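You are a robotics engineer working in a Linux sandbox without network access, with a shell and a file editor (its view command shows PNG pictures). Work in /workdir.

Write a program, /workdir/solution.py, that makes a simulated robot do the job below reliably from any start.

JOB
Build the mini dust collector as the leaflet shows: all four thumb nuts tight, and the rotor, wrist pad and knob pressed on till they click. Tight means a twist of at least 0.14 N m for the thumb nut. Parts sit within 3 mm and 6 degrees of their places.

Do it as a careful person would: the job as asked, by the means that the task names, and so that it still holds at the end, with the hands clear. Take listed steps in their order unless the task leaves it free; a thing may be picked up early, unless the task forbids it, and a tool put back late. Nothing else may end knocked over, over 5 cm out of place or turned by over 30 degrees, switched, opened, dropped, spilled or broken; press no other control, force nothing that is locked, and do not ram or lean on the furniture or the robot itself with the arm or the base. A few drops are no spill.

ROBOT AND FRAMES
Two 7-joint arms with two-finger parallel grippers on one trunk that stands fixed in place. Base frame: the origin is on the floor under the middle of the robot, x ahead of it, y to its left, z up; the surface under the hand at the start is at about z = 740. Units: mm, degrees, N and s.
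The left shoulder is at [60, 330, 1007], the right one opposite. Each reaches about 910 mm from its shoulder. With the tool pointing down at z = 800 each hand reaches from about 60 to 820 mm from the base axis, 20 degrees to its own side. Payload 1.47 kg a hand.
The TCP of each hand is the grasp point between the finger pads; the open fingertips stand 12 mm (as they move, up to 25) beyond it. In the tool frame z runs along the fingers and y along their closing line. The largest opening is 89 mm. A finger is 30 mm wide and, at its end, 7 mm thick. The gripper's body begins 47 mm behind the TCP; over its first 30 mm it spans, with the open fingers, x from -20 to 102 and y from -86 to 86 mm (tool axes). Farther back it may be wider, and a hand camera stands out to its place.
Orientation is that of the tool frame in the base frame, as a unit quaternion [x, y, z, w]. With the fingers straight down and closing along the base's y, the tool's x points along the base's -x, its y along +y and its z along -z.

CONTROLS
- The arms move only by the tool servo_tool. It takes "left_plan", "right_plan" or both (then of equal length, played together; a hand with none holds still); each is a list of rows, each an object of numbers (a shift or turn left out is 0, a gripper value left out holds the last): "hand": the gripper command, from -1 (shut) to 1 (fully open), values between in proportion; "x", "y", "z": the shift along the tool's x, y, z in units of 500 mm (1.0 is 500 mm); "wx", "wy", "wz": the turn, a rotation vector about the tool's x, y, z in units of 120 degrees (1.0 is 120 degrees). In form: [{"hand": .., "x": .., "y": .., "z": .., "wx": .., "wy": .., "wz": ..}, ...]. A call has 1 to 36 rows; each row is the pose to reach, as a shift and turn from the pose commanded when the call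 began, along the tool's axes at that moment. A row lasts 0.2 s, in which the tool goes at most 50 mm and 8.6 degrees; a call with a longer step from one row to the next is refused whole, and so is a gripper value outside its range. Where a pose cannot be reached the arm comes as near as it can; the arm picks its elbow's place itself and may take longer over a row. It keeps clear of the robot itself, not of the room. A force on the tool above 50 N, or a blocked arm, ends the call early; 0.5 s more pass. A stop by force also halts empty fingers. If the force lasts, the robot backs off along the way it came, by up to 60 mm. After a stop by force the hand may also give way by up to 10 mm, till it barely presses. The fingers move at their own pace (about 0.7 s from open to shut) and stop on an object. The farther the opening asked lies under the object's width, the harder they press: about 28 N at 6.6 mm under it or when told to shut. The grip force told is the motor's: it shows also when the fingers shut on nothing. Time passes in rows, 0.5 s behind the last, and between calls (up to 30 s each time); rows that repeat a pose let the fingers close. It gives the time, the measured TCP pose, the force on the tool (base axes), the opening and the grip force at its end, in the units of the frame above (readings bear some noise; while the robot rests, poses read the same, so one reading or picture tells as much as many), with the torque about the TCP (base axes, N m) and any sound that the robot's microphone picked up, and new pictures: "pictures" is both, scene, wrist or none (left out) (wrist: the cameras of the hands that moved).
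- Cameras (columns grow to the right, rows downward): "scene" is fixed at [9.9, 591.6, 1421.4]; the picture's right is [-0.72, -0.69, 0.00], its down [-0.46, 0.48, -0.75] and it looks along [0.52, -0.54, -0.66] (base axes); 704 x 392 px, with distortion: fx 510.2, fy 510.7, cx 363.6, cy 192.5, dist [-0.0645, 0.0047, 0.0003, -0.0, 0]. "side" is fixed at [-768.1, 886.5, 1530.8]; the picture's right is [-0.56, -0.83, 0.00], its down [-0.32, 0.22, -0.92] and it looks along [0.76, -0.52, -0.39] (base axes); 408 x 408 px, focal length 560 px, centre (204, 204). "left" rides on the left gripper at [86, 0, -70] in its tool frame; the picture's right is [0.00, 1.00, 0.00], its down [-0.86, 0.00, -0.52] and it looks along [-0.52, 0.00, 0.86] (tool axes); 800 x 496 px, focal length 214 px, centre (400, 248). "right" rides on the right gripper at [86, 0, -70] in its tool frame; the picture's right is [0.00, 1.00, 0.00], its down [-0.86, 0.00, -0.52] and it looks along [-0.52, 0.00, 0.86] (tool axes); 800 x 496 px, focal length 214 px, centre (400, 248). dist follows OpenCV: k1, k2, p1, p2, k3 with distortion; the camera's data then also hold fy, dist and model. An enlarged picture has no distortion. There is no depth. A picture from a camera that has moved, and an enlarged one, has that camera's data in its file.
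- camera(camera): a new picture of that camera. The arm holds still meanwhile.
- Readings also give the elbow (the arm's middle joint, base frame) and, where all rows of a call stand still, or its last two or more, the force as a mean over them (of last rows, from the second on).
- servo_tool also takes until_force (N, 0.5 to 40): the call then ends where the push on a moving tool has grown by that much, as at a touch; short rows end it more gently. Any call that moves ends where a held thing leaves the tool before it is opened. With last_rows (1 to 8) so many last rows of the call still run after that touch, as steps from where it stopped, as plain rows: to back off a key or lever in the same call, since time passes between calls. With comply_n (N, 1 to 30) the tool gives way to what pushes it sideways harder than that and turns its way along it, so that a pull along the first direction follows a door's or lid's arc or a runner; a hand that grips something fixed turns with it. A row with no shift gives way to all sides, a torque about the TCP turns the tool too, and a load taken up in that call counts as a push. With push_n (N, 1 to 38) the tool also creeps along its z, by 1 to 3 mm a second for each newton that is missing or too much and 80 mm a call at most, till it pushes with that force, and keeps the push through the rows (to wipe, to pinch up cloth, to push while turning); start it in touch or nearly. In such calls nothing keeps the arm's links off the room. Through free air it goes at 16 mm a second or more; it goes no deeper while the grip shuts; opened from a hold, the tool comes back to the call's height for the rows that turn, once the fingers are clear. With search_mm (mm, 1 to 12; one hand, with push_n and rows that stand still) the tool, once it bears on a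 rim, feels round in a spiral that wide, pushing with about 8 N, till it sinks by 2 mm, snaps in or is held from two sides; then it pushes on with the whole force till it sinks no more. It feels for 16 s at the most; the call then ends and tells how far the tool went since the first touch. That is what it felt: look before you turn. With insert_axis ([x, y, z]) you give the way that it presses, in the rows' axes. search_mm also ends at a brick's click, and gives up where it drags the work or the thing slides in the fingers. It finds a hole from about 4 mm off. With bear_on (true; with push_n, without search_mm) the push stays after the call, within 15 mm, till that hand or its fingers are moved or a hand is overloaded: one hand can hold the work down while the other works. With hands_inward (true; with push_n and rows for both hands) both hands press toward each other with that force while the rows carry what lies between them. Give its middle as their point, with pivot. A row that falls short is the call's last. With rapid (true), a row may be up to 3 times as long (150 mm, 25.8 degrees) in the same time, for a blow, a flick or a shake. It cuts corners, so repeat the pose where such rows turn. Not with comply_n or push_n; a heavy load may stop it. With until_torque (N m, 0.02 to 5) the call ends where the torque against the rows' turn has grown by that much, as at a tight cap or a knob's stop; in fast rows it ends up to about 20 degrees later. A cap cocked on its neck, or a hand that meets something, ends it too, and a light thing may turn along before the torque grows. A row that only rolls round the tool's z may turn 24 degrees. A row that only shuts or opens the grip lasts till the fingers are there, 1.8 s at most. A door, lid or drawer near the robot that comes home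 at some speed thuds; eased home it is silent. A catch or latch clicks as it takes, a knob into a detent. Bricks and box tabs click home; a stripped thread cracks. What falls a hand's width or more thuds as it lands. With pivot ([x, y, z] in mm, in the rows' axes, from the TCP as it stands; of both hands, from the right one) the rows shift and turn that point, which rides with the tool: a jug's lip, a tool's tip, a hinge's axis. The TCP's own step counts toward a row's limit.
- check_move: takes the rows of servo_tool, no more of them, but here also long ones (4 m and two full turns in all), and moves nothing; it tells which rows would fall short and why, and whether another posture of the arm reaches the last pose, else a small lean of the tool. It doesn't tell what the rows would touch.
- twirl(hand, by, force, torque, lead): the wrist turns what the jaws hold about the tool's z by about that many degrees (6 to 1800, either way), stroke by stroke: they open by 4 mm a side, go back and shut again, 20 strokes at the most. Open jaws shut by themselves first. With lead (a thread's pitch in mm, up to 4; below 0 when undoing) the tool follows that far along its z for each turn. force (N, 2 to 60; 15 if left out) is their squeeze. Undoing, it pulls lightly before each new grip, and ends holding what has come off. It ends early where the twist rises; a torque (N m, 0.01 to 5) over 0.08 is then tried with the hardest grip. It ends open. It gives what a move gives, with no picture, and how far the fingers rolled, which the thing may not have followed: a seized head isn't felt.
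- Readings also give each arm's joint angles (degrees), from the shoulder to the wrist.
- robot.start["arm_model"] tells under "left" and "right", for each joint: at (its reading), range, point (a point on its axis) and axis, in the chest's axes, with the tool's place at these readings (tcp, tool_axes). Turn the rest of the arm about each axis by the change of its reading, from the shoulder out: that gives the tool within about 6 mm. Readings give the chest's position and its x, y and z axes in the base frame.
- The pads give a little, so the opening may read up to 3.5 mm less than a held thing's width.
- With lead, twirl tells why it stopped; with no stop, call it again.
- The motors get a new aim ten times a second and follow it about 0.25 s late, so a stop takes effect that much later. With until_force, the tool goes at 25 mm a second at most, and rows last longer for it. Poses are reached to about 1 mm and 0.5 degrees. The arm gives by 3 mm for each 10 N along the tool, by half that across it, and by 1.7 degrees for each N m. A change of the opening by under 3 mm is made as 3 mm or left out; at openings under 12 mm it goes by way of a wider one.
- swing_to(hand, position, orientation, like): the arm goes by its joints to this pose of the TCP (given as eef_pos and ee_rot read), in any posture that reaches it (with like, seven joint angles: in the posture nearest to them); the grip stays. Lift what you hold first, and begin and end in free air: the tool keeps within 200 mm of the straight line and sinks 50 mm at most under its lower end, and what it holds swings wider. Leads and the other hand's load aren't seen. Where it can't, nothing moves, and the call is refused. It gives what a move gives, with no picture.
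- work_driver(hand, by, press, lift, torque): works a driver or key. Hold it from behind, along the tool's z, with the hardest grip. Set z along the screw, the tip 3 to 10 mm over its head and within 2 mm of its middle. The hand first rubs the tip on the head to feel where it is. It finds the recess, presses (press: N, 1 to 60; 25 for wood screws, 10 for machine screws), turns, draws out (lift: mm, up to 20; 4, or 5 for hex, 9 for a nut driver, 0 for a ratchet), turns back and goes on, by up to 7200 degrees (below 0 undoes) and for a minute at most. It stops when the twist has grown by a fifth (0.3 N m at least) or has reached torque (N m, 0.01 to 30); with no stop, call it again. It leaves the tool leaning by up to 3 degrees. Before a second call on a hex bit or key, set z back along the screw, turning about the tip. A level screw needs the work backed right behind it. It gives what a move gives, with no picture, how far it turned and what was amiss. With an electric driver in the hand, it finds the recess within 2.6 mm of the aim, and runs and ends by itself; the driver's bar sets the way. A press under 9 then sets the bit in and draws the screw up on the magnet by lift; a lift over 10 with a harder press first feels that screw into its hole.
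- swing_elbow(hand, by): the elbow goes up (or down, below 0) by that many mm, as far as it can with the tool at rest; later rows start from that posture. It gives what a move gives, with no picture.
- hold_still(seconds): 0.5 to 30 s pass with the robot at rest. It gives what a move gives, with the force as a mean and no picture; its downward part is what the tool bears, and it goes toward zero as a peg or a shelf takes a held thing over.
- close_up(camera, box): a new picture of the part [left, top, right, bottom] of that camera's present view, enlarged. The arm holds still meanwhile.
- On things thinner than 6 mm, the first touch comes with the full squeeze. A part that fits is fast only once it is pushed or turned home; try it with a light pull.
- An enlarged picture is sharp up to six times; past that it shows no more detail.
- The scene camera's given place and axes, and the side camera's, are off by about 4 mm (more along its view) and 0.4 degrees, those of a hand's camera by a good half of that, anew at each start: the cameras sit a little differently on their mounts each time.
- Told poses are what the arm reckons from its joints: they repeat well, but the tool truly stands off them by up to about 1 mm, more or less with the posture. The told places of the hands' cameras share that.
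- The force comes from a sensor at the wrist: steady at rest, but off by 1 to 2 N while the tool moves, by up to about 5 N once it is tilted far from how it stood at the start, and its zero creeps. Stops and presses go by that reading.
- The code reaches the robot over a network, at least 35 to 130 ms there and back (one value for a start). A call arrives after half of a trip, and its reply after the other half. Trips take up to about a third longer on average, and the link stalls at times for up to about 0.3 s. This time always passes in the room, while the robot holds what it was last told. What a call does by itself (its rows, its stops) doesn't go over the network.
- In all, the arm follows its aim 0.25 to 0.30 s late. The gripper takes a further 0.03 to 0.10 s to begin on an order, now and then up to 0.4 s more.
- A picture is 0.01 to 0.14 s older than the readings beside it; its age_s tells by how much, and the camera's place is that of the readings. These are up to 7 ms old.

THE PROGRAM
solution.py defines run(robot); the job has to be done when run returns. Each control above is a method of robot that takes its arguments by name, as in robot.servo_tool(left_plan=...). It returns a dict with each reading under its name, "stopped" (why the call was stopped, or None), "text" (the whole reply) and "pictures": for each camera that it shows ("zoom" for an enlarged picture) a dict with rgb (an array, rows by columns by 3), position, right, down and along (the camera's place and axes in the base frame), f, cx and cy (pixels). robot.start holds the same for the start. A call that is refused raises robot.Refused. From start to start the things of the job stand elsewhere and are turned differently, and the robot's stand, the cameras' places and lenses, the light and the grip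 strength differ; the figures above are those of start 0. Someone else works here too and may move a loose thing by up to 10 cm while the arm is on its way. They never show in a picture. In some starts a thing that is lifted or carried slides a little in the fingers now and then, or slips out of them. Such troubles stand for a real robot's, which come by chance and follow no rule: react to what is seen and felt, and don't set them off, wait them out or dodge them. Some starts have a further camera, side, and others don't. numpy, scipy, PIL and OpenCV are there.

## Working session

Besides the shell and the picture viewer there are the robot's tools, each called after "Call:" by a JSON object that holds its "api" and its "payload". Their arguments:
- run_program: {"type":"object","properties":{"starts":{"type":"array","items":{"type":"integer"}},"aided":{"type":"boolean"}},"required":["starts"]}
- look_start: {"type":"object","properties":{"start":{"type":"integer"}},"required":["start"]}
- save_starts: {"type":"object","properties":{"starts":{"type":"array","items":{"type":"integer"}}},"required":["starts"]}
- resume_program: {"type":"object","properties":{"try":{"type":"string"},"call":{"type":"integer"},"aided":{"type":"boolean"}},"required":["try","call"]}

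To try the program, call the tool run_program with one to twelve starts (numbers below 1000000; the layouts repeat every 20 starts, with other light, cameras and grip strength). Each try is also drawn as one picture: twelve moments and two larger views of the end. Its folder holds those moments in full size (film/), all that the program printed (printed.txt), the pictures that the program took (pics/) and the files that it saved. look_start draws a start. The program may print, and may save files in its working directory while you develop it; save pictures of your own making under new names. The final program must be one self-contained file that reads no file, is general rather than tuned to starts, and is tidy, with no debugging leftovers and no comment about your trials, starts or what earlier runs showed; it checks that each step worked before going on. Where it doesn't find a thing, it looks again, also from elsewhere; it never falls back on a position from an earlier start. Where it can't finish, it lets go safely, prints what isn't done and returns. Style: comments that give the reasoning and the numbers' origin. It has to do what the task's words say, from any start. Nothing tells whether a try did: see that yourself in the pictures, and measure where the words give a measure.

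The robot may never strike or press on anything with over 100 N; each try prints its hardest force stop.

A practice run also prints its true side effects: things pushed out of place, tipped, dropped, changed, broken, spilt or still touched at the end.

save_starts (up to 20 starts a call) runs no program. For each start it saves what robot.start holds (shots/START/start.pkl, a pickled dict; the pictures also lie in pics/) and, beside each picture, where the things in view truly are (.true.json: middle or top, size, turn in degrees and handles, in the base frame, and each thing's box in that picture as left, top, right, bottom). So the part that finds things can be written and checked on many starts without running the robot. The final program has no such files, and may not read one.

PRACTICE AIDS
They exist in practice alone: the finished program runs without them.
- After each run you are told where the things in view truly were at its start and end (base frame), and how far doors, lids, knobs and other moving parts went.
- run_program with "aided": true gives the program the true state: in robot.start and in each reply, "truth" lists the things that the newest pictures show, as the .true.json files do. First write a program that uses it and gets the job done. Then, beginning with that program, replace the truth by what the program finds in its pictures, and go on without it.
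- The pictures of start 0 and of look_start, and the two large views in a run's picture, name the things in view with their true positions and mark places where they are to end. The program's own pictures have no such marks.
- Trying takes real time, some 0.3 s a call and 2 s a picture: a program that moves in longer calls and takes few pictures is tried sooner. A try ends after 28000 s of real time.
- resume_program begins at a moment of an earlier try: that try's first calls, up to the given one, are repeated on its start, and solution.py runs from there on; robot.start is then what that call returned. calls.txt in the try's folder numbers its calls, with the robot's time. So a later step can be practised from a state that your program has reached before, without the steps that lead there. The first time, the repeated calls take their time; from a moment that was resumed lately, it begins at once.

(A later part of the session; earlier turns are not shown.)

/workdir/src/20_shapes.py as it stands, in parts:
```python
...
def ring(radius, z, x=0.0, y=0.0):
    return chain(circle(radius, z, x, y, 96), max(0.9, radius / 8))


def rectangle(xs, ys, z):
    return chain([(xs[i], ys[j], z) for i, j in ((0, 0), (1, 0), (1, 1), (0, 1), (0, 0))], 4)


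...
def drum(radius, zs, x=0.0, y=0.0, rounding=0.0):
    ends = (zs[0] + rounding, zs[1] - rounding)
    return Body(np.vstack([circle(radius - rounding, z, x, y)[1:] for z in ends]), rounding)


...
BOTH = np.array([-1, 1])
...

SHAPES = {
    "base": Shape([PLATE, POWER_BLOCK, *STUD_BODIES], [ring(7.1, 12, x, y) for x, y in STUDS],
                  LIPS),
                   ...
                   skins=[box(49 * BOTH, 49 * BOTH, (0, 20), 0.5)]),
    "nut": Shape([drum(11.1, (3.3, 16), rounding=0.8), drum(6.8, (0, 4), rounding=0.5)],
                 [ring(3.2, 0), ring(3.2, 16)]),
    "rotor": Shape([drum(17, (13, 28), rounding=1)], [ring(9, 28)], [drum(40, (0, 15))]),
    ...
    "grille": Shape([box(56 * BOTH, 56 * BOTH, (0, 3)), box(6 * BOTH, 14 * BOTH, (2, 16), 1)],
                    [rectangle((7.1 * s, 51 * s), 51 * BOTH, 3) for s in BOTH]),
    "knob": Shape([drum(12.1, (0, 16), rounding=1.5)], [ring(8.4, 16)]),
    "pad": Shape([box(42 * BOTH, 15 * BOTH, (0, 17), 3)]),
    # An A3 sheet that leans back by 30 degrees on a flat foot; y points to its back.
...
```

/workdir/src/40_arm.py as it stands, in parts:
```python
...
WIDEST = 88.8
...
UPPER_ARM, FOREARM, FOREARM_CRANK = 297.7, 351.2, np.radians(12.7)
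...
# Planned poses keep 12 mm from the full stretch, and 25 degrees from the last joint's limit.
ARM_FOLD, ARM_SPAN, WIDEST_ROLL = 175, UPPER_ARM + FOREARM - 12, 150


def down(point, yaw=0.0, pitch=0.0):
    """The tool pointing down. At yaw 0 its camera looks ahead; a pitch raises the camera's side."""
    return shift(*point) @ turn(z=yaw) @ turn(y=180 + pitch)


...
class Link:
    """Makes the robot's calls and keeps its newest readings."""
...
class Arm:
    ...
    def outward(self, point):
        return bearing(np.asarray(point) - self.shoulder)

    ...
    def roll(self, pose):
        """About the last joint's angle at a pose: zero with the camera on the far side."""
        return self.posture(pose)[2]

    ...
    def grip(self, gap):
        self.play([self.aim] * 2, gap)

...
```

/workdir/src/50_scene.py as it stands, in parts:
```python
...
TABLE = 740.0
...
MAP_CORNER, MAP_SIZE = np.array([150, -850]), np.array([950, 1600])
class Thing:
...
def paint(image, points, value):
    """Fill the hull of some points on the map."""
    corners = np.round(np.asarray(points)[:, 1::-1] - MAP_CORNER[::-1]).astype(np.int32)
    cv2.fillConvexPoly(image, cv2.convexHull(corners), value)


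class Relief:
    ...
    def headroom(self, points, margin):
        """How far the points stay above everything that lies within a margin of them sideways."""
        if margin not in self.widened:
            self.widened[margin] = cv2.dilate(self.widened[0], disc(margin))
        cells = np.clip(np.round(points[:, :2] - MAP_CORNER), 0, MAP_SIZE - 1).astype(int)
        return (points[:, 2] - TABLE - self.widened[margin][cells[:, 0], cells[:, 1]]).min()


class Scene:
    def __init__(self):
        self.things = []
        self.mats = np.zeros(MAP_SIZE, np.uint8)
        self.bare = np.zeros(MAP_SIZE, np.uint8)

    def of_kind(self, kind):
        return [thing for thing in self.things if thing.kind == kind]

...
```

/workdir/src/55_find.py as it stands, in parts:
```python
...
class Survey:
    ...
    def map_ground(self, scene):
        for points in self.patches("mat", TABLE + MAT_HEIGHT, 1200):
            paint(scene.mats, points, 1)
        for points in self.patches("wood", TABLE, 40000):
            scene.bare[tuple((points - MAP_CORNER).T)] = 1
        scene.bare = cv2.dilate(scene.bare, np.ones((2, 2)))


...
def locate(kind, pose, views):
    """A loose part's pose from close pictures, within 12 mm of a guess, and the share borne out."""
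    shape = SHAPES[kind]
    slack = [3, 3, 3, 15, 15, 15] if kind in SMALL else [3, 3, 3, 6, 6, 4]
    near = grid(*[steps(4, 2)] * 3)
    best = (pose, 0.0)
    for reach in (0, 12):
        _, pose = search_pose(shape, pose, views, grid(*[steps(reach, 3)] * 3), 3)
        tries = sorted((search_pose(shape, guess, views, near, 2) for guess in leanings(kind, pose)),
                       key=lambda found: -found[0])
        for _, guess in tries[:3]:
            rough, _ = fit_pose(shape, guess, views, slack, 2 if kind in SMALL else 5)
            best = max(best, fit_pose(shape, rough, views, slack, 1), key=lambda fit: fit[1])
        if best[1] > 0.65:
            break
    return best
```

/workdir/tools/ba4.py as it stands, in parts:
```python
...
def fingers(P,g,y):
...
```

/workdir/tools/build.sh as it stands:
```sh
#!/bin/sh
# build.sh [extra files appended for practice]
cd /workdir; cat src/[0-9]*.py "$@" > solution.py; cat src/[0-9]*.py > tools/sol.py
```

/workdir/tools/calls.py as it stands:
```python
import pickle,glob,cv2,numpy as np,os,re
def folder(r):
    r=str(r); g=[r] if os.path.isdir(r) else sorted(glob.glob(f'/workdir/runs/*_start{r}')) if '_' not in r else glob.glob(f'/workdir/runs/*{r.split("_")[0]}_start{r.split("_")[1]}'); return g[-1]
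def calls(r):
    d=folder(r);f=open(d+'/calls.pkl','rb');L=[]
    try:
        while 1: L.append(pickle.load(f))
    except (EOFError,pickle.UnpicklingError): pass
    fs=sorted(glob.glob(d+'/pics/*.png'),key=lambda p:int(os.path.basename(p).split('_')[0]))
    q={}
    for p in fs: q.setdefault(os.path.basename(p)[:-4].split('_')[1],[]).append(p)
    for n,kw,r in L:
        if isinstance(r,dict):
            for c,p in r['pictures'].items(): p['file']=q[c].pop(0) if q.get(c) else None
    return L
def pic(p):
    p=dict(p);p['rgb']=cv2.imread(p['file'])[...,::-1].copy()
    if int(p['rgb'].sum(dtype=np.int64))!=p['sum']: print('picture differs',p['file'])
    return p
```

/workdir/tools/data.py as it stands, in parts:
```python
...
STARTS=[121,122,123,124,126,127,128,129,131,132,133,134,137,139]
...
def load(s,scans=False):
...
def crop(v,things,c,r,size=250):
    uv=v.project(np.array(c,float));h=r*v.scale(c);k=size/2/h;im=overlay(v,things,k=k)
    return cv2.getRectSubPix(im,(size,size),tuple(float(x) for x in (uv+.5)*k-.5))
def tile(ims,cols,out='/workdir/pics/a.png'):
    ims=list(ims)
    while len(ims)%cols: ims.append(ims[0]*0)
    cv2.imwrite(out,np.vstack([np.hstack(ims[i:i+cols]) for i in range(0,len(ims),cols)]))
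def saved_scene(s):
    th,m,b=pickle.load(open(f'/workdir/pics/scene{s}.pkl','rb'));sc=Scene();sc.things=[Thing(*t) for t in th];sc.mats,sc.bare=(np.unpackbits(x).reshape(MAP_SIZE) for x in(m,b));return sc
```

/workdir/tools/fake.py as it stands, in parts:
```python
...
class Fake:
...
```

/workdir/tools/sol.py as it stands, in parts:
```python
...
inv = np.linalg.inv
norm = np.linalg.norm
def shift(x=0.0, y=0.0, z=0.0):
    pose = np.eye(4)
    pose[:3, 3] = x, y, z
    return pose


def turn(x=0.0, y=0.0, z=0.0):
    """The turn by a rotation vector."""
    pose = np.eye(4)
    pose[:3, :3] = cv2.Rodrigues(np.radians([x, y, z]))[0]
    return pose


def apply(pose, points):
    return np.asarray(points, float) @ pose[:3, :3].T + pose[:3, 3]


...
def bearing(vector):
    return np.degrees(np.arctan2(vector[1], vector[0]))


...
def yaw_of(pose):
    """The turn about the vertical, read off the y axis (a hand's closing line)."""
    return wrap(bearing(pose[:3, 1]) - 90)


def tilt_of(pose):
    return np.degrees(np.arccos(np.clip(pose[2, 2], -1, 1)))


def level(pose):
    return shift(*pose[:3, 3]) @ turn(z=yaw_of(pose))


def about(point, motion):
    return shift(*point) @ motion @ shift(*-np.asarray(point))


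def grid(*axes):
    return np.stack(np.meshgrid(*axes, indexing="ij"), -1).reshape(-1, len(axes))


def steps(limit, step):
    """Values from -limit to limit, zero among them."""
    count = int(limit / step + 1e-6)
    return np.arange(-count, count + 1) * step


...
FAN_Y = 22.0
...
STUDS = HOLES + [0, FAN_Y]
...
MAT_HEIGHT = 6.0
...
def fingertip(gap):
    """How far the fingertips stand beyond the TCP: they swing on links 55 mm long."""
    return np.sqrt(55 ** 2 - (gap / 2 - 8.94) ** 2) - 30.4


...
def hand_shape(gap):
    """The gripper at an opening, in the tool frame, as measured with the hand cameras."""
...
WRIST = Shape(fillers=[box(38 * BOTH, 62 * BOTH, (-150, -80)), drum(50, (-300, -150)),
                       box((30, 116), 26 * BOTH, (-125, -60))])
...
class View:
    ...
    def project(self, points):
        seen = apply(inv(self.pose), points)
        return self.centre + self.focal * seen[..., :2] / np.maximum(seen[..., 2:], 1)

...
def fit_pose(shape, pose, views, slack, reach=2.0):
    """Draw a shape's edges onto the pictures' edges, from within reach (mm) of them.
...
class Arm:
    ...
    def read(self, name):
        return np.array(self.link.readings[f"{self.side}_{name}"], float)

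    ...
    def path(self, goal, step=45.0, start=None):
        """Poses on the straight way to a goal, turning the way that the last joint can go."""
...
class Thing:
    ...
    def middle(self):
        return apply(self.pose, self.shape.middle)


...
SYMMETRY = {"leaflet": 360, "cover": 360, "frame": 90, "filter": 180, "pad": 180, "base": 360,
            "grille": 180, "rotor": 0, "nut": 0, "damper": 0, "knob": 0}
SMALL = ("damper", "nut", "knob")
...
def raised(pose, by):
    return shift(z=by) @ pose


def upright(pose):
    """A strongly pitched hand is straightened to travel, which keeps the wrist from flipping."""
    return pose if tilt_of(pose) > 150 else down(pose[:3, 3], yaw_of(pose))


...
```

```bash
cd /workdir && python3 - <<'E'
p='/workdir/src/20_shapes.py';s=open(p).read()
s=s.replace('''drum(11.1, (3.3, 16), rounding=0.8), drum(6.8, (0, 4), rounding=0.5)],
                 [ring(3.2, 0), ring(3.2, 16)]),''','''drum(11, (3.7, 16), rounding=1), drum(6.8, (0, 4.5), rounding=0.5)],
                 [ring(3.1, 0), ring(3.1, 16), ring(10.65, 16)]),''')
s=s.replace('''                    [rectangle((7.1 * s, 51 * s), 51 * BOTH, 3) for s in BOTH]),''','''                    [rectangle((7.1 * s, 51 * s), 51 * BOTH, 3) for s in BOTH] + [SLAT_EDGES]),''')
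s=s.replace('''
SHAPES = {''','''SLAT_EDGES = grid(29 * BOTH, np.arange(-46.5, 47, 3), [3], [1], [0], [0])

SHAPES = {''')
s=s.replace("[ring(8.4, 16)]","[ring(8.4, 16), ring(3.3, 0)]").replace("(0, 17), 3)","(0, 16.3), 3.75)")
open(p,'w').write(s)
p='/workdir/src/55_find.py';s=open(p).read()
s=s.replace('''            break
    return best
''','''            break
    # Most parts lie flat, so that is believed unless a tilt fits clearly better.
    flat = shift(*apply(best[0], shape.middle)) @ turn(z=yaw_of(best[0])) @ shift(*-shape.middle)
    flat = fit_pose(shape, flat, views, [2, 2, 2, 0.01, 0.01, 2])
    return flat if flat[1] > best[1] - 0.04 else best
''')
open(p,'w').write(s)
E
sh tools/build.sh; cd tools; python3 t3.py 2>&1 | tail -26
```

```text
121 7s 
122 7s 
123 7s 
124 7s 
126 7s 
127 7s 
128 7s 
129 7s 
131 7s 
132 7s 
133 7s pad 0.91 [ 0.37 -0.53  1.13] t13/10 y0
134 6s 
137 6s 
139 6s 
base share [0.66 0.75 0.79] mean [-0.02  0.02  0.52  0.    0.23] sd [0.67 0.66 0.41 0.   0.17]
damper share [0.83 0.89 0.97] mean [ 0.03  0.04  0.05 -0.07  0.  ] sd [0.59 0.51 0.4  0.33 0.  ]
frame share [0.88 0.92 0.97] mean [-0.02  0.04  0.01  0.    0.24] sd [0.54 0.73 0.26 0.   0.21]
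cover share [0.92 0.94 0.98] mean [-0.25  0.2  -0.06  0.    0.24] sd [0.55 0.66 0.26 0.   0.17]
filter share [0.88 0.92 0.98] mean [-0.14  0.23  0.19  0.09  0.2 ] sd [0.48 0.55 0.38 0.21 0.15]
grille share [0.81 0.87 0.9 ] mean [-0.07  0.34 -0.1   0.04  0.3 ] sd [0.51 0.41 0.4  0.1  0.13]
nut share [0.78 0.8  0.85] mean [ 0.04 -0.02  0.06  0.01  0.  ] sd [0.63 0.59 0.32 0.42 0.  ]
rotor share [0.87 0.89 0.97] mean [-0.98  0.03 -0.13  0.38  0.  ] sd [0.47 0.67 0.37 0.75 0.  ]
pad share [0.89 0.94 1.  ] mean [ 0.06 -0.08  0.43  0.18  0.24] sd [0.61 0.68 0.51 0.89 0.24]
knob share [0.81 0.86 0.97] mean [0.02 0.05 0.02 0.24 0.  ] sd [0.51 0.56 0.51 0.57 0.  ]
```

```bash
cd /workdir
f=runs/008_start35/log.txt; grep -n -E "until_torque.*STOP" $f | head -3 | cut -c1-260; n=$(grep -n -E "until_torque.*STOP" $f | head -1 | cut -d: -f1); sed -n "$((n+1)),$((n+19))p" $f | cut -c1-130; echo; n=$(grep -n -E "HELD knob" $f | cut -d: -f1); sed -n "$((n+6)),$((n+24))p" $f | cut -c1-170; grep -h -E "^(foot|nut foot|CHECK)" $f | tr '\n' ' ' | cut -c1-1500
```

```text
259:#222 444.0s l n10 until_torque=0.07 p [607.8, -86.5, 813.1] y-104.9 t0.1 q112 F [0.7, -0.1, 0.4] T [-0.07, 0.02, 0.01] gap 21.3 27.3 STOP row 2 (left hand): the torque grew by the amount asked
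363:#317 608.9s l n10 until_torque=0.07 p [530.7, -173.8, 812.8] y-113.3 t0.1 q114 F [0.6, 0.7, 0.3] T [0.04, 0.05, -0.01] gap 21.3 28.0 STOP row 2 (left hand): the torque grew by the amount asked
#223 445.6s l hold_still seconds=1 p [607.8, -86.5, 813.1] y-105.0 t0.2 q112 F [0.6, -1.5, 0.3] T [0.04, -0.03, 0.0] gap 21.3 27.8
#224 446.9s l n2 g32 p [607.8, -86.5, 813.0] y-105.0 t0.2 q112 F [0.1, 0.1, 0.1] T [-0.01, 0.02, 0.0] gap 31.5 0.1
#225 448.4s l hold_still seconds=1 p [607.8, -86.6, 813.1] y-105.0 t0.2 q112 F [0.0, -0.2, 0.3] T [0.04, 0.01, 0.01] gap 31.5 0.1
#226 close_up left [361, 250, 444, 332]
CHECK nut [-41.36  63.08  43.9 ] 0.79
#227 449.6s l n2 p [608.9, -85.2, 813.1] y-97.1 t0.2 q119 F [-0.2, 0.0, 0.2] T [0.01, -0.03, 0.0] gap 31.5 0.0
#228 451.0s l n2 g0 p [608.6, -85.2, 813.1] y-97.2 t0.3 q119 F [-1.2, 0.0, 0.3] T [0.04, 0.06, 0.0] gap 21.7 27.8
#229 452.6s l hold_still seconds=1 p [608.6, -85.2, 813.1] y-97.2 t0.3 q119 F [-1.3, 0.2, 0.4] T [0.0, 0.05, -0.01] gap 21.7 27.7
#230 454.4s l n6 p [608.7, -85.2, 813.1] y-106.1 t0.4 q110 F [0.8, -0.6, 0.0] T [0.04, 0.08, 0.03] gap 21.7 28.1
#231 456.2s l n6 p [608.8, -84.9, 813.0] y-114.9 t0.0 q102 F [0.7, -0.5, 0.3] T [-0.05, -0.12, 0.03] gap 21.7 28.0
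#232 458.0s l n6 p [608.9, -85.0, 813.0] y-123.9 t0.0 q94 F [-0.1, 0.3, 0.5] T [-0.09, -0.11, 0.1] gap 21.3 27.8
#233 459.8s l n6 p [609.3, -84.8, 813.0] y-132.7 t0.1 q86 F [0.9, -0.4, 0.2] T [-0.13, -0.14, 0.17] gap 21.7 28.1
#234 461.6s l n6 p [609.1, -85.2, 813.0] y-142.1 t0.3 q77 F [0.3, -0.4, 0.3] T [0.09, 0.08, 0.15] gap 22.0 28.0
#235 463.4s l n6 p [609.3, -85.2, 813.0] y-150.7 t0.2 q69 F [1.1, -0.8, 0.6] T [-0.04, -0.14, 0.03] gap 22.0 28.2
#236 465.2s l n6 p [609.2, -85.4, 813.0] y-160.0 t0.1 q60 F [-0.6, 0.3, 0.7] T [0.05, 0.07, 0.13] gap 21.3 27.9
#237 467.1s l n6 p [609.1, -85.2, 813.0] y-168.6 t0.3 q52 F [1.6, -1.6, 0.4] T [-0.01, -0.01, 0.18] gap 21.7 27.7
#238 468.9s l n6 p [608.9, -85.2, 813.0] y-178.1 t0.2 q43 F [2.4, -2.1, 0.7] T [-0.07, -0.05, 0.1] gap 22.0 28.1
#239 470.7s l n6 p [608.7, -85.2, 813.0] y173.2 t0.1 q35 F [1.0, -1.5, 0.2] T [0.12, 0.0, 0.01] gap 21.7 27.7
#240 471.9s l n2 g32 p [608.7, -85.2, 813.0] y173.2 t0.1 q35 F [-0.1, 0.1, 0.4] T [0.0, -0.01, 0.01] gap 31.5 0.3

foot [ 48.34 -64.62  72.92]
#581 1035.7s l n26 until_force=8 p [483.3, -182.9, 848.5] y89.8 t0.3 q-32 F [0.0, 0.1, 1.7] T [0.04, 0.04, 0.01] gap 23.6 28.1 STOP row 8 (left hand): touch
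foot [ 48.66 -63.99  72.72]
#582 1038.0s l n26 until_force=8 p [483.2, -182.8, 848.4] y89.9 t0.1 q-32 F [0.3, -0.4, 1.6] T [0.04, 0.05, 0.01] gap 23.6 28.5 STOP row 9 (left hand): touch
foot [ 48.6  -64.2   72.62]
#583 1040.1s l n26 until_force=8 p [483.3, -183.0, 848.5] y89.9 t0.4 q-32 F [0.2, 0.0, 2.0] T [0.06, 0.05, 0.0] gap 23.6 28.0 STOP row 8 (left hand): touch
foot [ 48.83 -63.99  72.73]
#584 1042.4s l n26 until_force=8 p [483.1, -183.1, 848.4] y89.8 t0.1 q-32 F [0.2, -0.1, 1.6] T [0.07, 0.04, 0.0] gap 23.6 28.2 STOP row 8 (left hand): touch
foot [ 48.9  -64.3   72.62]
#585 1045.0s l n10 push_n=20 p [484.0, -184.1, 848.2] y89.8 t0.8 q-32 F [-4.3, 4.7, 19.9] T [0.16, 0.15, 0.0] gap 23.6 27.7
foot [ 50.16 -63.22  72.44]
#586 1047.6s l n10 push_n=30 p [483.9, -184.7, 845.5] y89.8 t1.0 q-32 F [-8.5, 9.1, 29.9] T [0.3, 0.32, 0.0] gap 23.6 28.1 heard: snap
foot [ 50.87 -63.36  69.74]
#587 1050.2s l n10 push_n=38 p [483.9, -184.8, 845.4] y89.8 t0.9 q-32 F [-11.2, 13.1, 38.4] T [0.39, 0.47, -0.03] gap 23.2 27.7
foot [ 50.94 -63.4   69.64]
#588 1052.3s l n2 g36 p [483.9, -184.8, 845.4] y89.8 t0.8 q-32 F [0.3, -0.3, 0.6] T [0.06, 0.04, -0.01] gap 35.5 0.1
#589 1053.3s l n2 p [483.2, -182.3, 852.1] y89.8 t0.1 q-32 F [0.2, -0.3, 0.7] T [0.05, 0.03, 0.0] gap 35.5 0.1
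#590 close_up left [360, 246, 443, 329]
CHECK knob [ 48.09 -63.64  69.68] 0.87
CHECK damper [-41.31 -19.45  11.51] 0.85 CHECK damper [-41.17  63.65  10.58] 0.9 CHECK damper [ 41.28 -19.72  11.33] 0.91 CHECK damper [41.25 63.31  6.91] 0.16 CHECK frame [-0.1  22.21 23.23] 0.79 nut foot [-41.54 -19.93  48.47] CHECK nut [-41.17 -19.27  45.68] 0.98 CHECK nut [-41.43 -19.07  42.5 ] 0.91 nut foot [-41.87  63.65  48.47] CHECK nut [-41.22  63.34  48.66] 0.88 CHECK nut [-41.32  63.16  46.74] 0.82 CHECK nut [-41.3   63.15  43.97] 0.8 CHECK nut [-41.36  63.08  43.9 ] 0.79 nut foot [ 41.2  -19.43  49.08] CHECK nut [ 41.27 -19.11  50.28] 0.8 CHECK nut [ 41.34 -18.91  47.5 ] 0.78 CHECK nut [ 41.23 -19.22  44.95] 0.79 CHECK nut [ 41.43 -18.83  44.86] 0.8 nut foot [13.44 55.73 55.66] CHECK nut [41.24 63.24 48.44] 0.09 CHECK nut [41.25 63.25 48.6 ] 0.08 CHECK nut [41.26 63.24 48.91] 0.13 CHECK nut [41.26 63.33 37.15] 0.2 CHECK nut [41.26 63.32 38.02] 0.19 foot [ 0.35 21.99 41.53] foot [ 0.15 21.49 41.53] foot [ 0.51 21.74 41.53] foot [ 0.67 21.88 41.43] foot [ 0.46 21.69 41.43] foot [ 1.66 23.11 39.93] foot [ 1.72 23.36 39.73] foot [ 1.74 23.56 39.53] CHECK rotor [-0.   22.02 32.61] 0.12 foot [-0.06  0.45  9.41] foot [ 0.02 22.31 59.57] CHECK filter [-0.17 21.95 60.15] 0.75 foot [-0.23 21.51 72.05] CHECK grille [ 0.33 22.13 71.94] 0.65 foot [ 48.34 -64.62  72.92] foot [ 48.66 -63.99  72.72] foot [ 48.6  -64.2   72.62] foot [ 48.83 -63.99  72.73] foot [ 48.9  -64.3   72.62] foot [ 50.16 -63.22  72.44] foot [ 50.87 -63.36  69.74] foot [ 50.94 -63.4   69.64] CHECK knob [ 48
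```

```bash
cd /workdir && cat > src/70_plan.py <<'E'


# ---------------------------------------------------------------- the steps, and how to hold each part

class Step:
    """A part goes onto a host, a part that is there before it.

    seat is the place of its foot in the host's axes. Counted up from the seat, mouth is the
    height at which it would land if it missed, and it has gone on once it is below inside.
    pitch is the most that the hand may lean on it.
    """

    def __init__(self, name, kind, host, seat, mouth, inside, pitch):
        self.name, self.kind, self.host, self.seat = name, kind, host, shift(*seat)
        self.mouth, self.inside, self.pitch = mouth, inside, pitch
        self.seats = [self.seat @ turn(z=yaw) for yaw in range(0, 360, SYMMETRY[kind] or 15)]
        # A damper is let go halfway down its stud, clear of the base's lips, and slides home.
        self.release = 20 if kind == "damper" else 0


STEPS = [
    *[Step(f"damper {n}", "damper", "base", (*stud, 12), 42, 28, 45) for n, stud in enumerate(STUDS, 1)],
    Step("fan frame", "frame", "base", (0, FAN_Y, 24), 30, 3, 16),
    *[Step(f"thumb nut {n}", "nut", "base", (*stud, 44), 10, 8, 0) for n, stud in enumerate(STUDS, 1)],
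    Step("rotor", "rotor", "frame", (0, 0, 4), 16, 9, 0),
    Step("cover", "cover", "base", (0, 0, 8), 8, 3, 8),
    Step("filter", "filter", "cover", (0, FAN_Y, 55), 16, 3, 16),
    Step("grille", "grille", "cover", (0, FAN_Y, 68), 3, 1.5, 16),
    Step("knob", "knob", "cover", (48, -64, 71), 9, 6, 0),
    Step("wrist pad", "pad", "cover", (-18, -64, 71), 7, 5, 0),
]


def all_round(width):
    return [(yaw, width) for yaw in range(0, 180, 15)]


# For each part: the point between the pads, how far the fingertips reach past it, and the
# closing lines (as turns from the part's y) with the part's width along each.
GRIPS = {
    "base": ((0, -58.8, 17), 5, [(90, 67)]),
    "damper": ((0, 0, 6), 4, all_round(16)),
    "frame": ((0, 0, 10), 5, all_round(25)),
    "nut": ((0, 0, 10), 6, all_round(22)),
    "rotor": ((0, 0, 22), 5.5, all_round(34)),
    "cover": ((0, -63.75, 64), 7, [(0, 57.5)]),
    "filter": ((0, 0, 8.5), 4.5, [(90, 12)]),
    "grille": ((0, 0, 10), 5, [(90, 12), (0, 28)]),
    "knob": ((0, 0, 8), 5, all_round(24)),
    "pad": ((0, 0, 8), 5, [(0, 30), (90, 84)]),
}


class Grasp:
    """A way to hold a part; tool is the hand's pose in the part's axes."""

    def __init__(self, point, overlap, yaw, width, pitch, offset):
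        self.point, self.width, self.pitch, self.offset = point, width, pitch, offset
        self.tool = down(point, yaw, pitch) @ shift(-offset, 0, overlap - fingertip(width))
        self.cost = abs(pitch) / 25 + abs(offset) / 7 + max(0, 5 - overlap) / 2 + width / 30

    def suits(self, pitch):
        return abs(self.pitch) <= pitch and (pitch > 0 or self.offset == 0)


@lru_cache(maxsize=None)
def grasps_of(kind):
    point, overlap, lines = GRIPS[kind]
    if kind in (*SMALL, "pad"):
        # A fallen part is taken aslant, with a corner of the pads.
        ways = itertools.product((overlap, 3), steps(75, 15), (0, 5, -5, 9, -9, 11, -11))
    else:
        # The fingers' lower corner must stay off the part's own spokes, blades or plate.
        ways = [(overlap - 15 * abs(np.sin(np.radians(pitch))), pitch, 0) for pitch in steps(24, 8)]
    return [Grasp(point, depth, yaw + half, width, pitch, offset) for depth, pitch, offset in ways
            for yaw, width in lines for half in (0, 180)]


@lru_cache(maxsize=None)
def hand_surface(*gaps):
    return np.vstack([WRIST.surface] + [hand_shape(round(min(gap, WIDEST))).surface for gap in gaps])


def room(relief, tool, width):
    """How far the fingers can open at a pose, and a cost that grows as the room gets tight."""
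    for cost, spare, margin in ((0, 14, 6), (0.5, 12, 2), (1.5, 7, 1)):
        if relief.headroom(apply(tool, hand_surface(width, width + spare)), margin) > 0.7:
            return cost, min(width + spare, WIDEST)
    return np.inf, min(width + 7, WIDEST)


class Pick:
    """A grasp on a part where it lies; pose is the part's pose that the grasp is laid on."""

    def __init__(self, arm, thing, pose, grasp, opening, cost):
        self.arm, self.thing, self.pose, self.grasp = arm, thing, pose, grasp
        self.tool, self.opening, self.cost = pose @ grasp.tool, opening, cost


def picks(scene, arms, thing):
    """All the ways to pick a thing up, the best first."""
    relief, poses, found = scene.relief(thing), [thing.pose], []
    if not SYMMETRY[thing.kind]:
        # Of a round part's equal poses, take the one whose y is level.
        poses = [shift(*thing.pose[:3, 3]) @ turn(z=bearing(thing.pose[:3, 2])) @ turn(y=tilt_of(thing.pose))]
    if thing.kind == "damper":
        poses.append(poses[0] @ about(thing.shape.middle, turn(y=180)))
    for pose, grasp in itertools.product(poses, grasps_of(thing.kind)):
        tool = pose @ grasp.tool
        lean, slant = np.degrees(np.arcsin(abs(tool[2, 1]) * 0.999)), 180 - tilt_of(tool)
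        tips = apply(tool, grid(15 * BOTH, grasp.width / 2 * BOTH, [fingertip(grasp.width)]))
        if lean > 24 or slant > 62 or relief.headroom(tips, 0) < 0:
            continue
        strains = [arm.strain(tool) for arm in arms]
        tight, opening = room(relief, tool, grasp.width) if min(strains) < np.inf else (np.inf, 0)
        cost = grasp.cost + tight + lean / 15 + slant / 40
        cost += sum(abs(tool[:3, 1] @ line) > 0.9 for line in scene.failed_lines)
        found += [Pick(arm, thing, pose, grasp, opening, cost + strain)
                  for arm, strain in zip(arms, strains) if cost + strain < np.inf]
    return sorted(found, key=lambda pick: pick.cost)


def best_seat(scene, relief, arm, step, grasp):
    """The cost and the turn with which an arm best sets a part in, if it holds it so."""
    host, best = scene.of_kind(step.host)[0].pose, (np.inf, None)
    for seat in step.seats:
        tool = raised(host @ seat @ grasp.tool, step.release)
        # A nut is set on with the wrist wound back, ready for its first stroke.
        cost = arm.strain(tool) + abs(arm.roll(tool) - STROKE_END * (step.kind == "nut")) / 200
        if cost < best[0]:
            cost += room(relief, tool, grasp.width)[0]
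        if cost < best[0]:
            best = (cost, seat)
    return best


def plan_fitting(scene, step, choices, pitch):
    """The best pick after which a part can go straight into its place, and its seat; or None."""
    relief, best = scene.relief(choices[0].thing), (np.inf, None)
    for pick in [pick for pick in choices if pick.grasp.suits(pitch)][:150]:
        if pick.cost < best[0]:
            cost, seat = best_seat(scene, relief, pick.arm, step, pick.grasp)
            if pick.cost + cost < best[0]:
                best = (pick.cost + cost, (pick, seat))
    return best[1]


def free_spots(scene, thing, arms):
    """Flat free places for a thing that all these arms reach with ease, the nearest first."""
    taken = np.zeros(MAP_SIZE, np.uint8)
    for other in scene.things:
        if other is not thing:
            paint(taken, apply(other.pose, other.shape.corners), 1)
    # A part that is gripped from outside needs room for the open fingers.
    radius = thing.shape.radius
    roomy = cv2.distanceTransform(1 - taken, cv2.DIST_L2, 5) > max(radius + 12, 44)
    spots = []
    for ground, height in ((scene.bare, TABLE), (scene.mats, TABLE + MAT_HEIGHT)):
        flat = cv2.distanceTransform(ground, cv2.DIST_L2, 5) > radius + 14
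        spots += [np.append(MAP_CORNER + 20 * cell, height)
                  for cell in np.argwhere((flat & roomy)[::20, ::20])]
    spots = [spot for spot in spots if all(320 < norm((spot - arm.shoulder)[:2]) < 675 for arm in arms)]
    return sorted(spots, key=lambda spot: norm(spot - thing.middle))


def best_rest(relief, arm, thing, tool, width, stances, spots):
    """The cost and the hand's pose for putting a thing down; tool is the hand in its axes."""
    best = (np.inf, None)
    for (cost, stance), spot, yaw in itertools.product(stances, spots, range(0, 360, 20)):
        cost += norm(spot - thing.middle) / 400
        if cost >= best[0]:
            continue
        pose = shift(*spot) @ turn(z=yaw) @ stance @ shift(*-thing.shape.middle)
        hand = raised(pose, spot[2] - apply(pose, thing.shape.surface)[:, 2].min()) @ tool
        cost += arm.strain(hand) + abs(arm.roll(hand)) / 300
        if cost < best[0]:
            # A hand that leans far may have to let go a little above the ground.
            fall = max(0, 1 - relief.headroom(apply(hand, hand_surface(width, width + 12)), 6))
            if fall < 4 and cost + fall / 2 < best[0]:
                best = (cost + fall / 2, raised(hand, fall))
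    return best


def stances_of(thing):
    """Ways to put a thing down, with their costs: upright, or so nearly that it rocks upright."""
    tilts = {"damper": steps(30, 15), "nut": steps(10, 10), "knob": steps(30, 15)}.get(thing.kind, [0])
    return [(abs(tilt) / 15, tilt) for tilt in sorted(tilts, key=abs)]


def plan_shifting(scene, choices, takers):
    """The best pick and resting pose to stand a part where one of the takers gets a plain grip."""
    thing = choices[0].thing
    relief, best, tried = scene.relief(thing), (np.inf, None), set()
    spots = {arm: free_spots(scene, thing, [arm] if arm in takers else [arm, takers[0]])
             for arm in {pick.arm for pick in choices}}
    # From upside down it takes two goes: onto its side, then upright.
    tilts = stances_of(thing) + [(4, 90), (4, -90)] * int(tilt_of(thing.pose) > 135)
    for pick in choices:
        grasp = pick.grasp
        alike = (pick.arm, grasp.pitch, grasp.offset, grasp.cost)
        if pick.cost >= best[0] or alike in tried:
            continue
        tried.add(alike)
        stances = [(cost, turn(*tilt * grasp.tool[:3, 1])) for cost, tilt in tilts]
        few = spots[pick.arm][:60:5]
        cost, rest = best_rest(relief, pick.arm, thing, grasp.tool, grasp.width, stances, few)
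        if pick.cost + cost < best[0]:
            best = (pick.cost + cost, (pick, rest))
    return best[1]


def plan_pull(scene, arms):
    """How to slide the base so that its studs are in reach, if possible of the arm beside the nuts."""
    base, nuts = scene.of_kind("base")[0], scene.of_kind("nut")
    beside = min(arms, key=lambda arm: sum(norm(nut.middle - arm.shoulder) for nut in nuts))
    table = np.zeros(MAP_SIZE, np.uint8)
    paint(table, MAP_CORNER + np.argwhere(scene.bare), 1)
    inland = cv2.distanceTransform(table, cv2.DIST_L2, 5)
    relief, rim = scene.relief(base), apply(base.pose, rectangle(70 * BOTH, 92.5 * BOTH, 3)[:, :3])
    studs = apply(base.pose, np.column_stack([STUDS, [75] * 4]))
    best = (np.inf, np.zeros(3))
    for heading in steps(40, 5):
        for length in range(0, 170, 10):
            way = apply(turn(z=heading), (-length, 0, 0))
            cells = tuple(np.int32((rim + way)[:, :2] - MAP_CORNER).T)
            if length and (relief.headroom(rim + way, 6) < 0 or inland[cells].min() < 15):
                break
            strains = {arm: np.array([arm.strain(down(stud, arm.outward(stud) + 180)) for stud in studs + way])
                       for arm in arms}
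            cost = length / 100 + np.minimum(np.min([strain + 2 * (arm is not beside)
                                                     for arm, strain in strains.items()], axis=0), 50).sum()
            if cost < best[0]:
                best = (cost, way)
    return best[1]
E
python3 - <<'E'
p='/workdir/src/50_scene.py';s=open(p).read()
s=s.replace("        self.bare = np.zeros(MAP_SIZE, np.uint8)\n","        self.bare = np.zeros(MAP_SIZE, np.uint8)\n        self.failed_lines = []\n")
open(p,'w').write(s)
p='/workdir/src/40_arm.py';s=open(p).read()
s=s.replace("UPPER_ARM + FOREARM - 12, 150\n","UPPER_ARM + FOREARM - 12, 150\nSTROKE_END = 120\n")
open(p,'w').write(s)
E
sh tools/build.sh; cat > tools/t4.py <<'E'
from data import *
from fake import Fake
for s in map(int,sys.argv[1:]) if sys.argv[1:] else STARTS:
    sc=saved_scene(s);sc.things=[Thing(*t) for t in pickle.load(open(f'/workdir/pics/fine{s}.pkl','rb'))];L=Link(Fake(s%20));arms=[Arm(L,h) for h in('left','right')];t0=time.time()
    w=plan_pull(sc,arms);b=sc.of_kind('base')[0];o=[f'pull{w[:2].round()}'+(picks(sc,arms,b)[0].arm.side[0] if w.any() else '')];b.pose=shift(*w)@b.pose
    d=lambda p:f"{p.arm.side[0]}{p.cost:.1f}"+(f"p{p.grasp.pitch:.0f}o{p.grasp.offset}" if p.grasp.pitch or p.grasp.offset else '')
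    for st in STEPS:
        th=[t for t in sc.of_kind(st.kind) if not t.built_in][0];r=st.kind[:2]+(f'({tilt_of(th.pose):.0f})' if tilt_of(th.pose)>8 else '')+':'
        for i in range(3):
            ch=picks(sc,arms,th)
            if not ch: r+='NOPICK';break
            pl=plan_fitting(sc,st,ch,st.pitch)
            if pl: r+=d(pl[0]);break
            plain=min(grasps_of(st.kind),key=lambda g:g.cost);tk=[a for a in arms if best_seat(sc,sc.relief(th),a,st,plain)[0]<np.inf]
            pl=tk and plan_shifting(sc,ch,tk)
            if not pl: r+='NOSHIFT'+str(len(tk));break
            r+=d(pl[0])+'>';P=pl[1]@inv(pl[0].grasp.tool);c=apply(P,th.shape.middle);th.pose=shift(*c[:2],740+6*sc.mats[tuple(np.int32(c[:2]-MAP_CORNER))].item())@turn(z=yaw_of(P))
        th.pose=sc.of_kind(st.host)[0].pose@st.seat;th.built_in=True;o.append(r)
    print(s,f'{time.time()-t0:.0f}s',*o)
E
cd tools; python3 t4.py 2>&1 | tail -20
```

```text
121 10s pull[0. 0.] da:l1.0 da:l1.0 da:l1.0 da(39):l3.4p15o5 fr:l0.8 nu:l0.7 nu:l0.7 nu:l0.7 nu:l0.7 ro:r1.1 co:l1.9 fi:r0.7 gr:r0.4 kn:l1.3 pa:l1.0
122 11s pull[-97.  26.]r da:l1.0 da:r1.0 da:l1.5 da(34):l3.1p15o0 fr:l0.8 nu:l0.7 nu:l0.7 nu:l0.7 nu:l0.7>r0.7 ro:r1.1 co:r1.9 fi:r1.0 gr:r0.7 kn:l1.3 pa:l1.0
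123 10s pull[-116.   31.]l da(89):r5.4p-30o-11 da:l2.6p0o-11 da:r1.0 da:l1.0 fr:r0.8 nu:l0.7 nu:l0.7 nu:l0.7 nu:l0.7 ro:r1.1 co:r1.9 fi:r0.7 gr:r0.4 kn(17):l1.2 pa:l1.2
124 10s pull[-31.  26.]l da:l1.0 da:l1.0 da:r1.0 da(26):l2.9p15o0 fr:r0.8 nu:l0.7 nu:l0.7 nu:l0.7 nu:l0.7 ro:r1.1 co:r1.9 fi:r0.7 gr:r0.4 kn:l1.3 pa:l1.0
126 11s pull[-106.   28.]r da:l1.0 da:r2.8p0o9 da(33):l2.6p15o0 da:r2.0 fr:l0.9 nu:l0.7 nu:l0.7 nu:l0.7 nu:l0.7>r0.7 ro:r1.1 co:r1.9 fi:r0.7 gr:r0.4 kn:l1.3 pa:l1.0
127 10s pull[-58.  16.]l da:l2.8p0o-9 da:l1.0 da(28):r3.0p-15o0 da:l1.0 fr:l0.8 nu:l0.7 nu:l0.7 nu:l0.7 nu:l0.7 ro:l1.2 co:r1.9 fi:r0.7 gr:r0.4 kn(20):l1.3 pa:l1.0
128 18s pull[-120.   10.]l da:l1.0 da:l1.0 da(90):r5.7p-30o-11 da(90):r5.5p-45o-11>r1.0 fr:l0.8 nu:l0.7 nu:l0.7 nu:l0.7 nu:r1.9 ro:l1.2 co:r1.9 fi:r0.8 gr:r0.7 kn:l0.8 pa(19):l3.7
129 10s pull[-69.  12.]l da:l1.0 da:l1.0 da:l1.0 da(29):l2.5p15o0 fr:l0.8 nu:l0.7 nu:l0.7 nu:l0.7 nu:l0.7 ro:r1.1 co:r1.9 fi:r0.7 gr:r0.4 kn:l0.8 pa(18):l3.5p15o0>l1.0
131 9s pull[0. 0.] da:r1.0 da(90):r5.4p-30o-11 da:l2.2p0o-5 da(30):l3.0p15o0 fr:r0.8 nu:l0.7 nu:l0.7 nu:l0.8 nu:l0.7 ro:r1.1 co:l1.9 fi:r1.0 gr:r0.7 kn:l1.3 pa:l1.0
132 9s pull[-106.   28.]l da(88):l6.0p-45o-11 da(90):l5.8p-30o-11 da:l1.0 da:r1.0 fr:l0.8 nu:l0.7 nu:l0.7 nu:l0.7 nu:l0.7 ro:r1.1 co:r1.9 fi:r0.8 gr:r0.4 kn:l0.8 pa:l1.0
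133 10s pull[-79.  14.]l da:l1.0 da:l1.0 da:l1.0 da:l1.0 fr:l0.8 nu:l0.7 nu:l0.7 nu:l0.7 nu:l0.7 ro:l1.1 co:r1.9 fi:r0.9 gr:r0.4 kn:l0.9 pa(13):l2.2
134 24s pull[-15.  13.]l da(89):NOSHIFT2 da:l6.6p-30o11 da:l1.0 da:l1.0 fr:l0.8 nu:l0.7 nu:l0.7 nu:l0.7 nu(90):l6.4p75o-9>l0.7 ro:r1.2 co:r1.9 fi:r0.7 gr:r0.4 kn:l1.3 pa:l1.0
137 10s pull[-159.   14.]r da(90):l5.7p-30o-11 da:l1.0 da:l1.0 da:l1.0 fr:l1.1 nu:l0.7 nu:l0.7 nu:l0.7 nu:l0.7 ro:l1.1 co:r1.9 fi:r0.9 gr:r0.4 kn(22):l1.8 pa(8):l5.3p15o0>l1.0
139 17s pull[-45.  21.]l da(27):r2.4p-15o0 da(91):NOSHIFT2 da(90):NOPICK da(31):r2.0p-15o0 fr:r0.8 nu:l0.7 nu:r0.7 nu:l0.7 nu:l0.7 ro:r1.1 co:r1.9 fi:r0.7 gr:r0.4 kn:l1.3 pa:l1.0
```

```bash
cd /workdir
cat > /tmp/a.py <<'E'
import sys;sys.path.insert(0,'/workdir/tools')
from data import *
ims=[]
for s,I in ((134,(0,1)),(139,(1,2,0)),(128,(3,)),(126,(1,)),(121,(3,))):
  S,T=load(s,1);sc=saved_scene(s);D=[p for k,p in pickle.load(open(f'/workdir/pics/fine{s}.pkl','rb')) if k=='damper'];sh=SHAPES['damper']
  for i in I:
    c=apply(D[i],sh.middle);v=min(T,key=lambda t:norm(c-t['centre']))['views']()[0];v.rgb=v.rgb.copy()
    for C in cv2.findContours(sc.mats,0,2)[0]:
        P=np.c_[C[:,0,::-1]+MAP_CORNER,[746]*len(C)]
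        if norm(P-c,axis=1).min()<150: cv2.polylines(v.rgb,[np.int32(v.project(P))],True,(255,0,0))
    ims.append(crop(v,[(sh,D[i])],c,45,330));print(s,c,tilt_of(D[i]).round())
tile(ims,4)
E
python3 /tmp/a.py 2>&1 | tail
```

```text
134 [406.34 355.04 747.22] 89.0
134 [575.03 322.33 752.13] 0.0
139 [358.5  255.4  747.12] 91.0
139 [319.45 179.36 747.59] 90.0
139 [474.52 122.66 748.9 ] 27.0
128 [424.72 216.66 747.38] 90.0
126 [476.33 146.08 746.14] 0.0
121 [388.28 396.5  749.12] 39.0
```

View /workdir/pics/a.png

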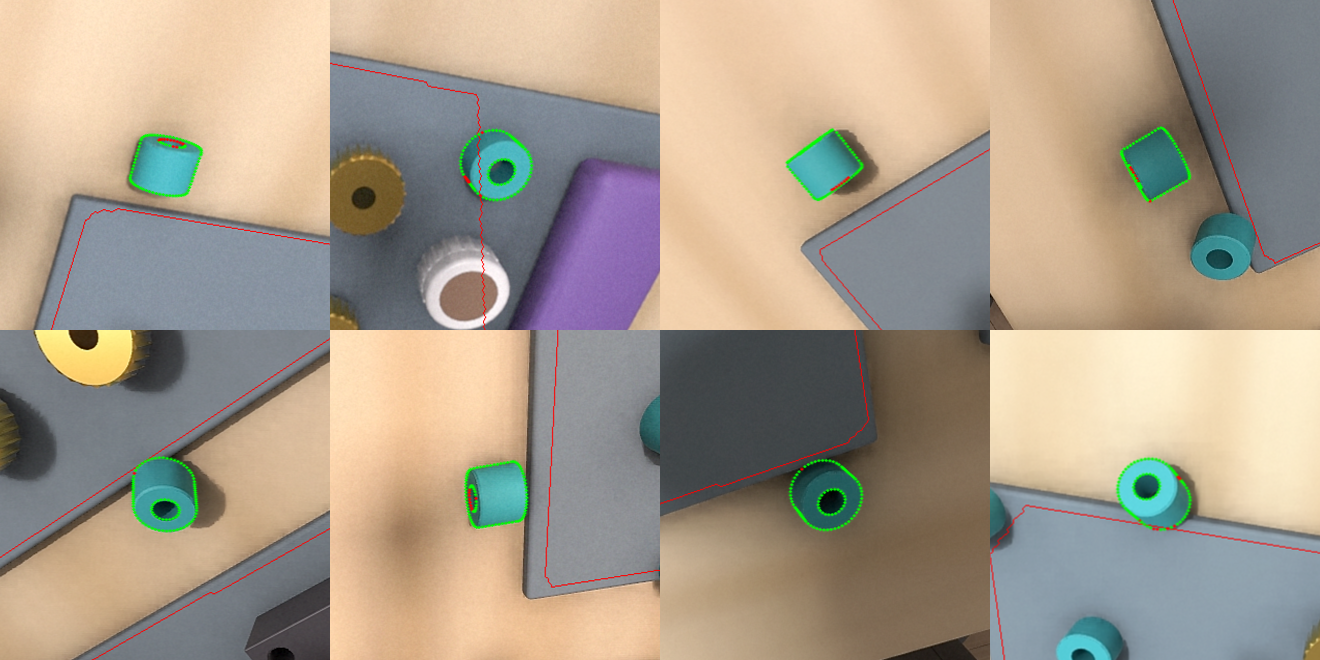

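```bash
cd /workdir && python3 - <<'E'
p='/workdir/src/55_find.py';s=open(p).read()
s=s.replace('''            paint(scene.mats, points, 1)
''','''            paint(scene.mats, points, 1)
        # Blur takes the colour off a mat's outer 3 mm.
        scene.mats = cv2.dilate(scene.mats, np.ones((7, 7)))
''')
open(p,'w').write(s)
E
sh tools/build.sh; cat > /tmp/a.py <<'E'
import sys;sys.path.insert(0,'/workdir/tools')
from data import *
from fake import Fake
for s in STARTS:
    th,m,b=pickle.load(open(f'/workdir/pics/scene{s}.pkl','rb'));pickle.dump((th,np.packbits(cv2.dilate(np.unpackbits(m).reshape(MAP_SIZE),np.ones((7,7)))),b),open(f'/workdir/pics/scene{s}.pkl','wb'))
E
python3 /tmp/a.py; cat > /tmp/a.py <<'E'
import sys;sys.path.insert(0,'/workdir/tools')
from data import *
from fake import Fake
for s in STARTS:
    sc=saved_scene(s);sc.things=[Thing(*t) for t in pickle.load(open(f'/workdir/pics/fine{s}.pkl','rb'))];L=Link(Fake(s%20));arms=[Arm(L,h) for h in('left','right')]
    for th in sc.of_kind('damper'):
        if th.middle[2]>751: continue
        o={}
        for p in picks(sc,arms,th): o.setdefault(f"{p.arm.side[0]}{p.grasp.pitch:.0f}/{p.grasp.offset}",f"s{180-tilt_of(p.tool):.0f}")
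        print(s,th.middle.round(),round(tilt_of(th.pose)),*[k+v for k,v in o.items()][:9])
E
python3 /tmp/a.py 2>&1 | tail -32
```

```text
121 [388. 397. 749.] 39 l15/5s24 l-30/0s9 l30/0s9 l15/9s24 l0/11s39 l-15/-5s24 l-15/-9s24 l-30/-9s9 l30/9s9
122 [550. 246. 749.] 34 l-15/0s19 l15/0s19 l-15/-5s19 l15/5s19 l0/9s34 l0/-9s34 l-15/-9s19 l15/9s19 l0/11s34
123 [432. 248. 748.] 89 l75/0s16 l-75/0s16 l75/5s16 l-75/-5s16 r-30/-11s59 r-60/-9s29 l60/9s29 r60/9s29 r-45/-11s44
123 [481. 250. 746.] 0 l0/9s0 l0/-9s0 l0/11s0 l0/-11s0 r15/-11s15 l-15/11s15 l15/-11s15 r-15/11s15 r15/-9s15
124 [495. 302. 748.] 26 l0/11s26 l0/-11s26 l0/9s26 l0/-9s26 l15/-11s41 l15/-9s41 l-45/11s19 l45/-11s19 r60/-11s34
126 [476. 146. 746.] 0 l0/11s0 r0/11s0 r0/-11s0 l0/-11s0 l-15/11s15 r-15/11s15 r15/-11s15 l-30/11s30
126 [568. 124. 750.] 33 r-15/0s18 l15/0s18 r15/0s18 l-15/0s18 r0/-5s33 r-15/-5s18 l15/5s18 r15/5s18 l30/0s3
126 [475. 248. 746.] 0 l0/0s0 l0/5s0 l0/9s0 l0/-5s0 l0/-9s0 r0/0s0 l0/11s0 l0/-11s0 r0/5s0
127 [540. 172. 746.] 0 l0/-11s0 l0/11s0 r0/11s0 r0/-11s0 l15/-11s15 l-15/11s15 l-30/11s30 l30/-11s30
127 [437. 171. 749.] 28 l-15/0s13 r-15/0s13 l15/0s13 r-15/5s13 l-15/-5s13 r-15/-5s13 l15/5s13 l15/-5s13 l-15/5s13
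128 [428. 299. 748.] 90 l60/9s30 l75/5s15 l-75/-5s15 l75/9s15 r-30/-11s60 l60/11s30 r-45/-11s45 r-60/-9s30 r60/9s30
128 [425. 217. 747.] 90 r-45/-11s45 r-75/-5s15 r75/5s15 l75/9s15 l60/11s30 r-60/-11s30 r60/11s30 r-60/-9s30 r60/9s30
129 [480. 350. 749.] 29 l15/0s14 l-15/0s14 l0/5s29 l0/9s29 l15/5s14 l15/-5s14 l-15/-5s14 l-15/5s14 l0/-5s29
131 [315. 318. 747.] 90 r-30/-11s60 r-45/-11s45 r-75/-5s15 r75/5s15 l75/5s15 l75/9s15 r-60/-11s30 r60/11s30 l60/11s30
131 [377. 351. 749.] 30 l15/0s15 l-15/0s15 l0/9s30 l15/5s15 l-15/-5s15 l0/-9s30 l15/9s15 l-15/-9s15 l0/5s30
132 [446. 180. 747.] 88 r-75/0s13 l75/0s13 l-75/0s13 r75/0s13 r-60/-11s28 l60/11s28 r60/11s28 r-60/-9s28 l60/9s28
132 [547. 310. 747.] 90 l-30/-11s60 l-60/-11s30 l-75/-11s15 l75/11s15 l60/9s30 l75/5s15 l-75/-5s15 l-60/-9s30 l-75/-9s15
132 [406. 208. 746.] 0 l0/0s0 r0/0s0 l0/5s0 r0/5s0 r0/-5s0 l0/-5s0 l0/9s0 r0/9s0 r0/-9s0
134 [406. 355. 747.] 89 r-60/-11s29 l60/11s29 r60/11s29 l-75/-11s14 l75/11s14 l60/9s31 l-60/-11s29 l75/5s16 l-75/-9s14
137 [593. 216. 747.] 90 r-45/-11s45 l75/5s15 l75/9s15 l-75/-9s15 l-75/-5s15 l-45/-11s45 l60/11s30 l-60/-11s30 l60/9s30
139 [475. 123. 749.] 27 r-15/0s12 l15/0s12 r15/0s12 l-15/0s12 r0/-5s27 l0/5s27 r0/5s27 r0/-9s27 l0/9s27
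139 [359. 255. 747.] 91 l-75/-5s16 l75/5s16 r-75/-9s14 l75/9s14 r-60/-11s29 l60/11s29 r60/11s29 l-75/-9s14 r-60/-9s29
139 [319. 179. 748.] 90
139 [328. 147. 749.] 31 r-15/-11s16 r15/11s16 r0/-11s31 r0/11s31 l-15/-9s17 r-15/-9s17 r15/9s17 l15/9s17 l-15/-11s17
```

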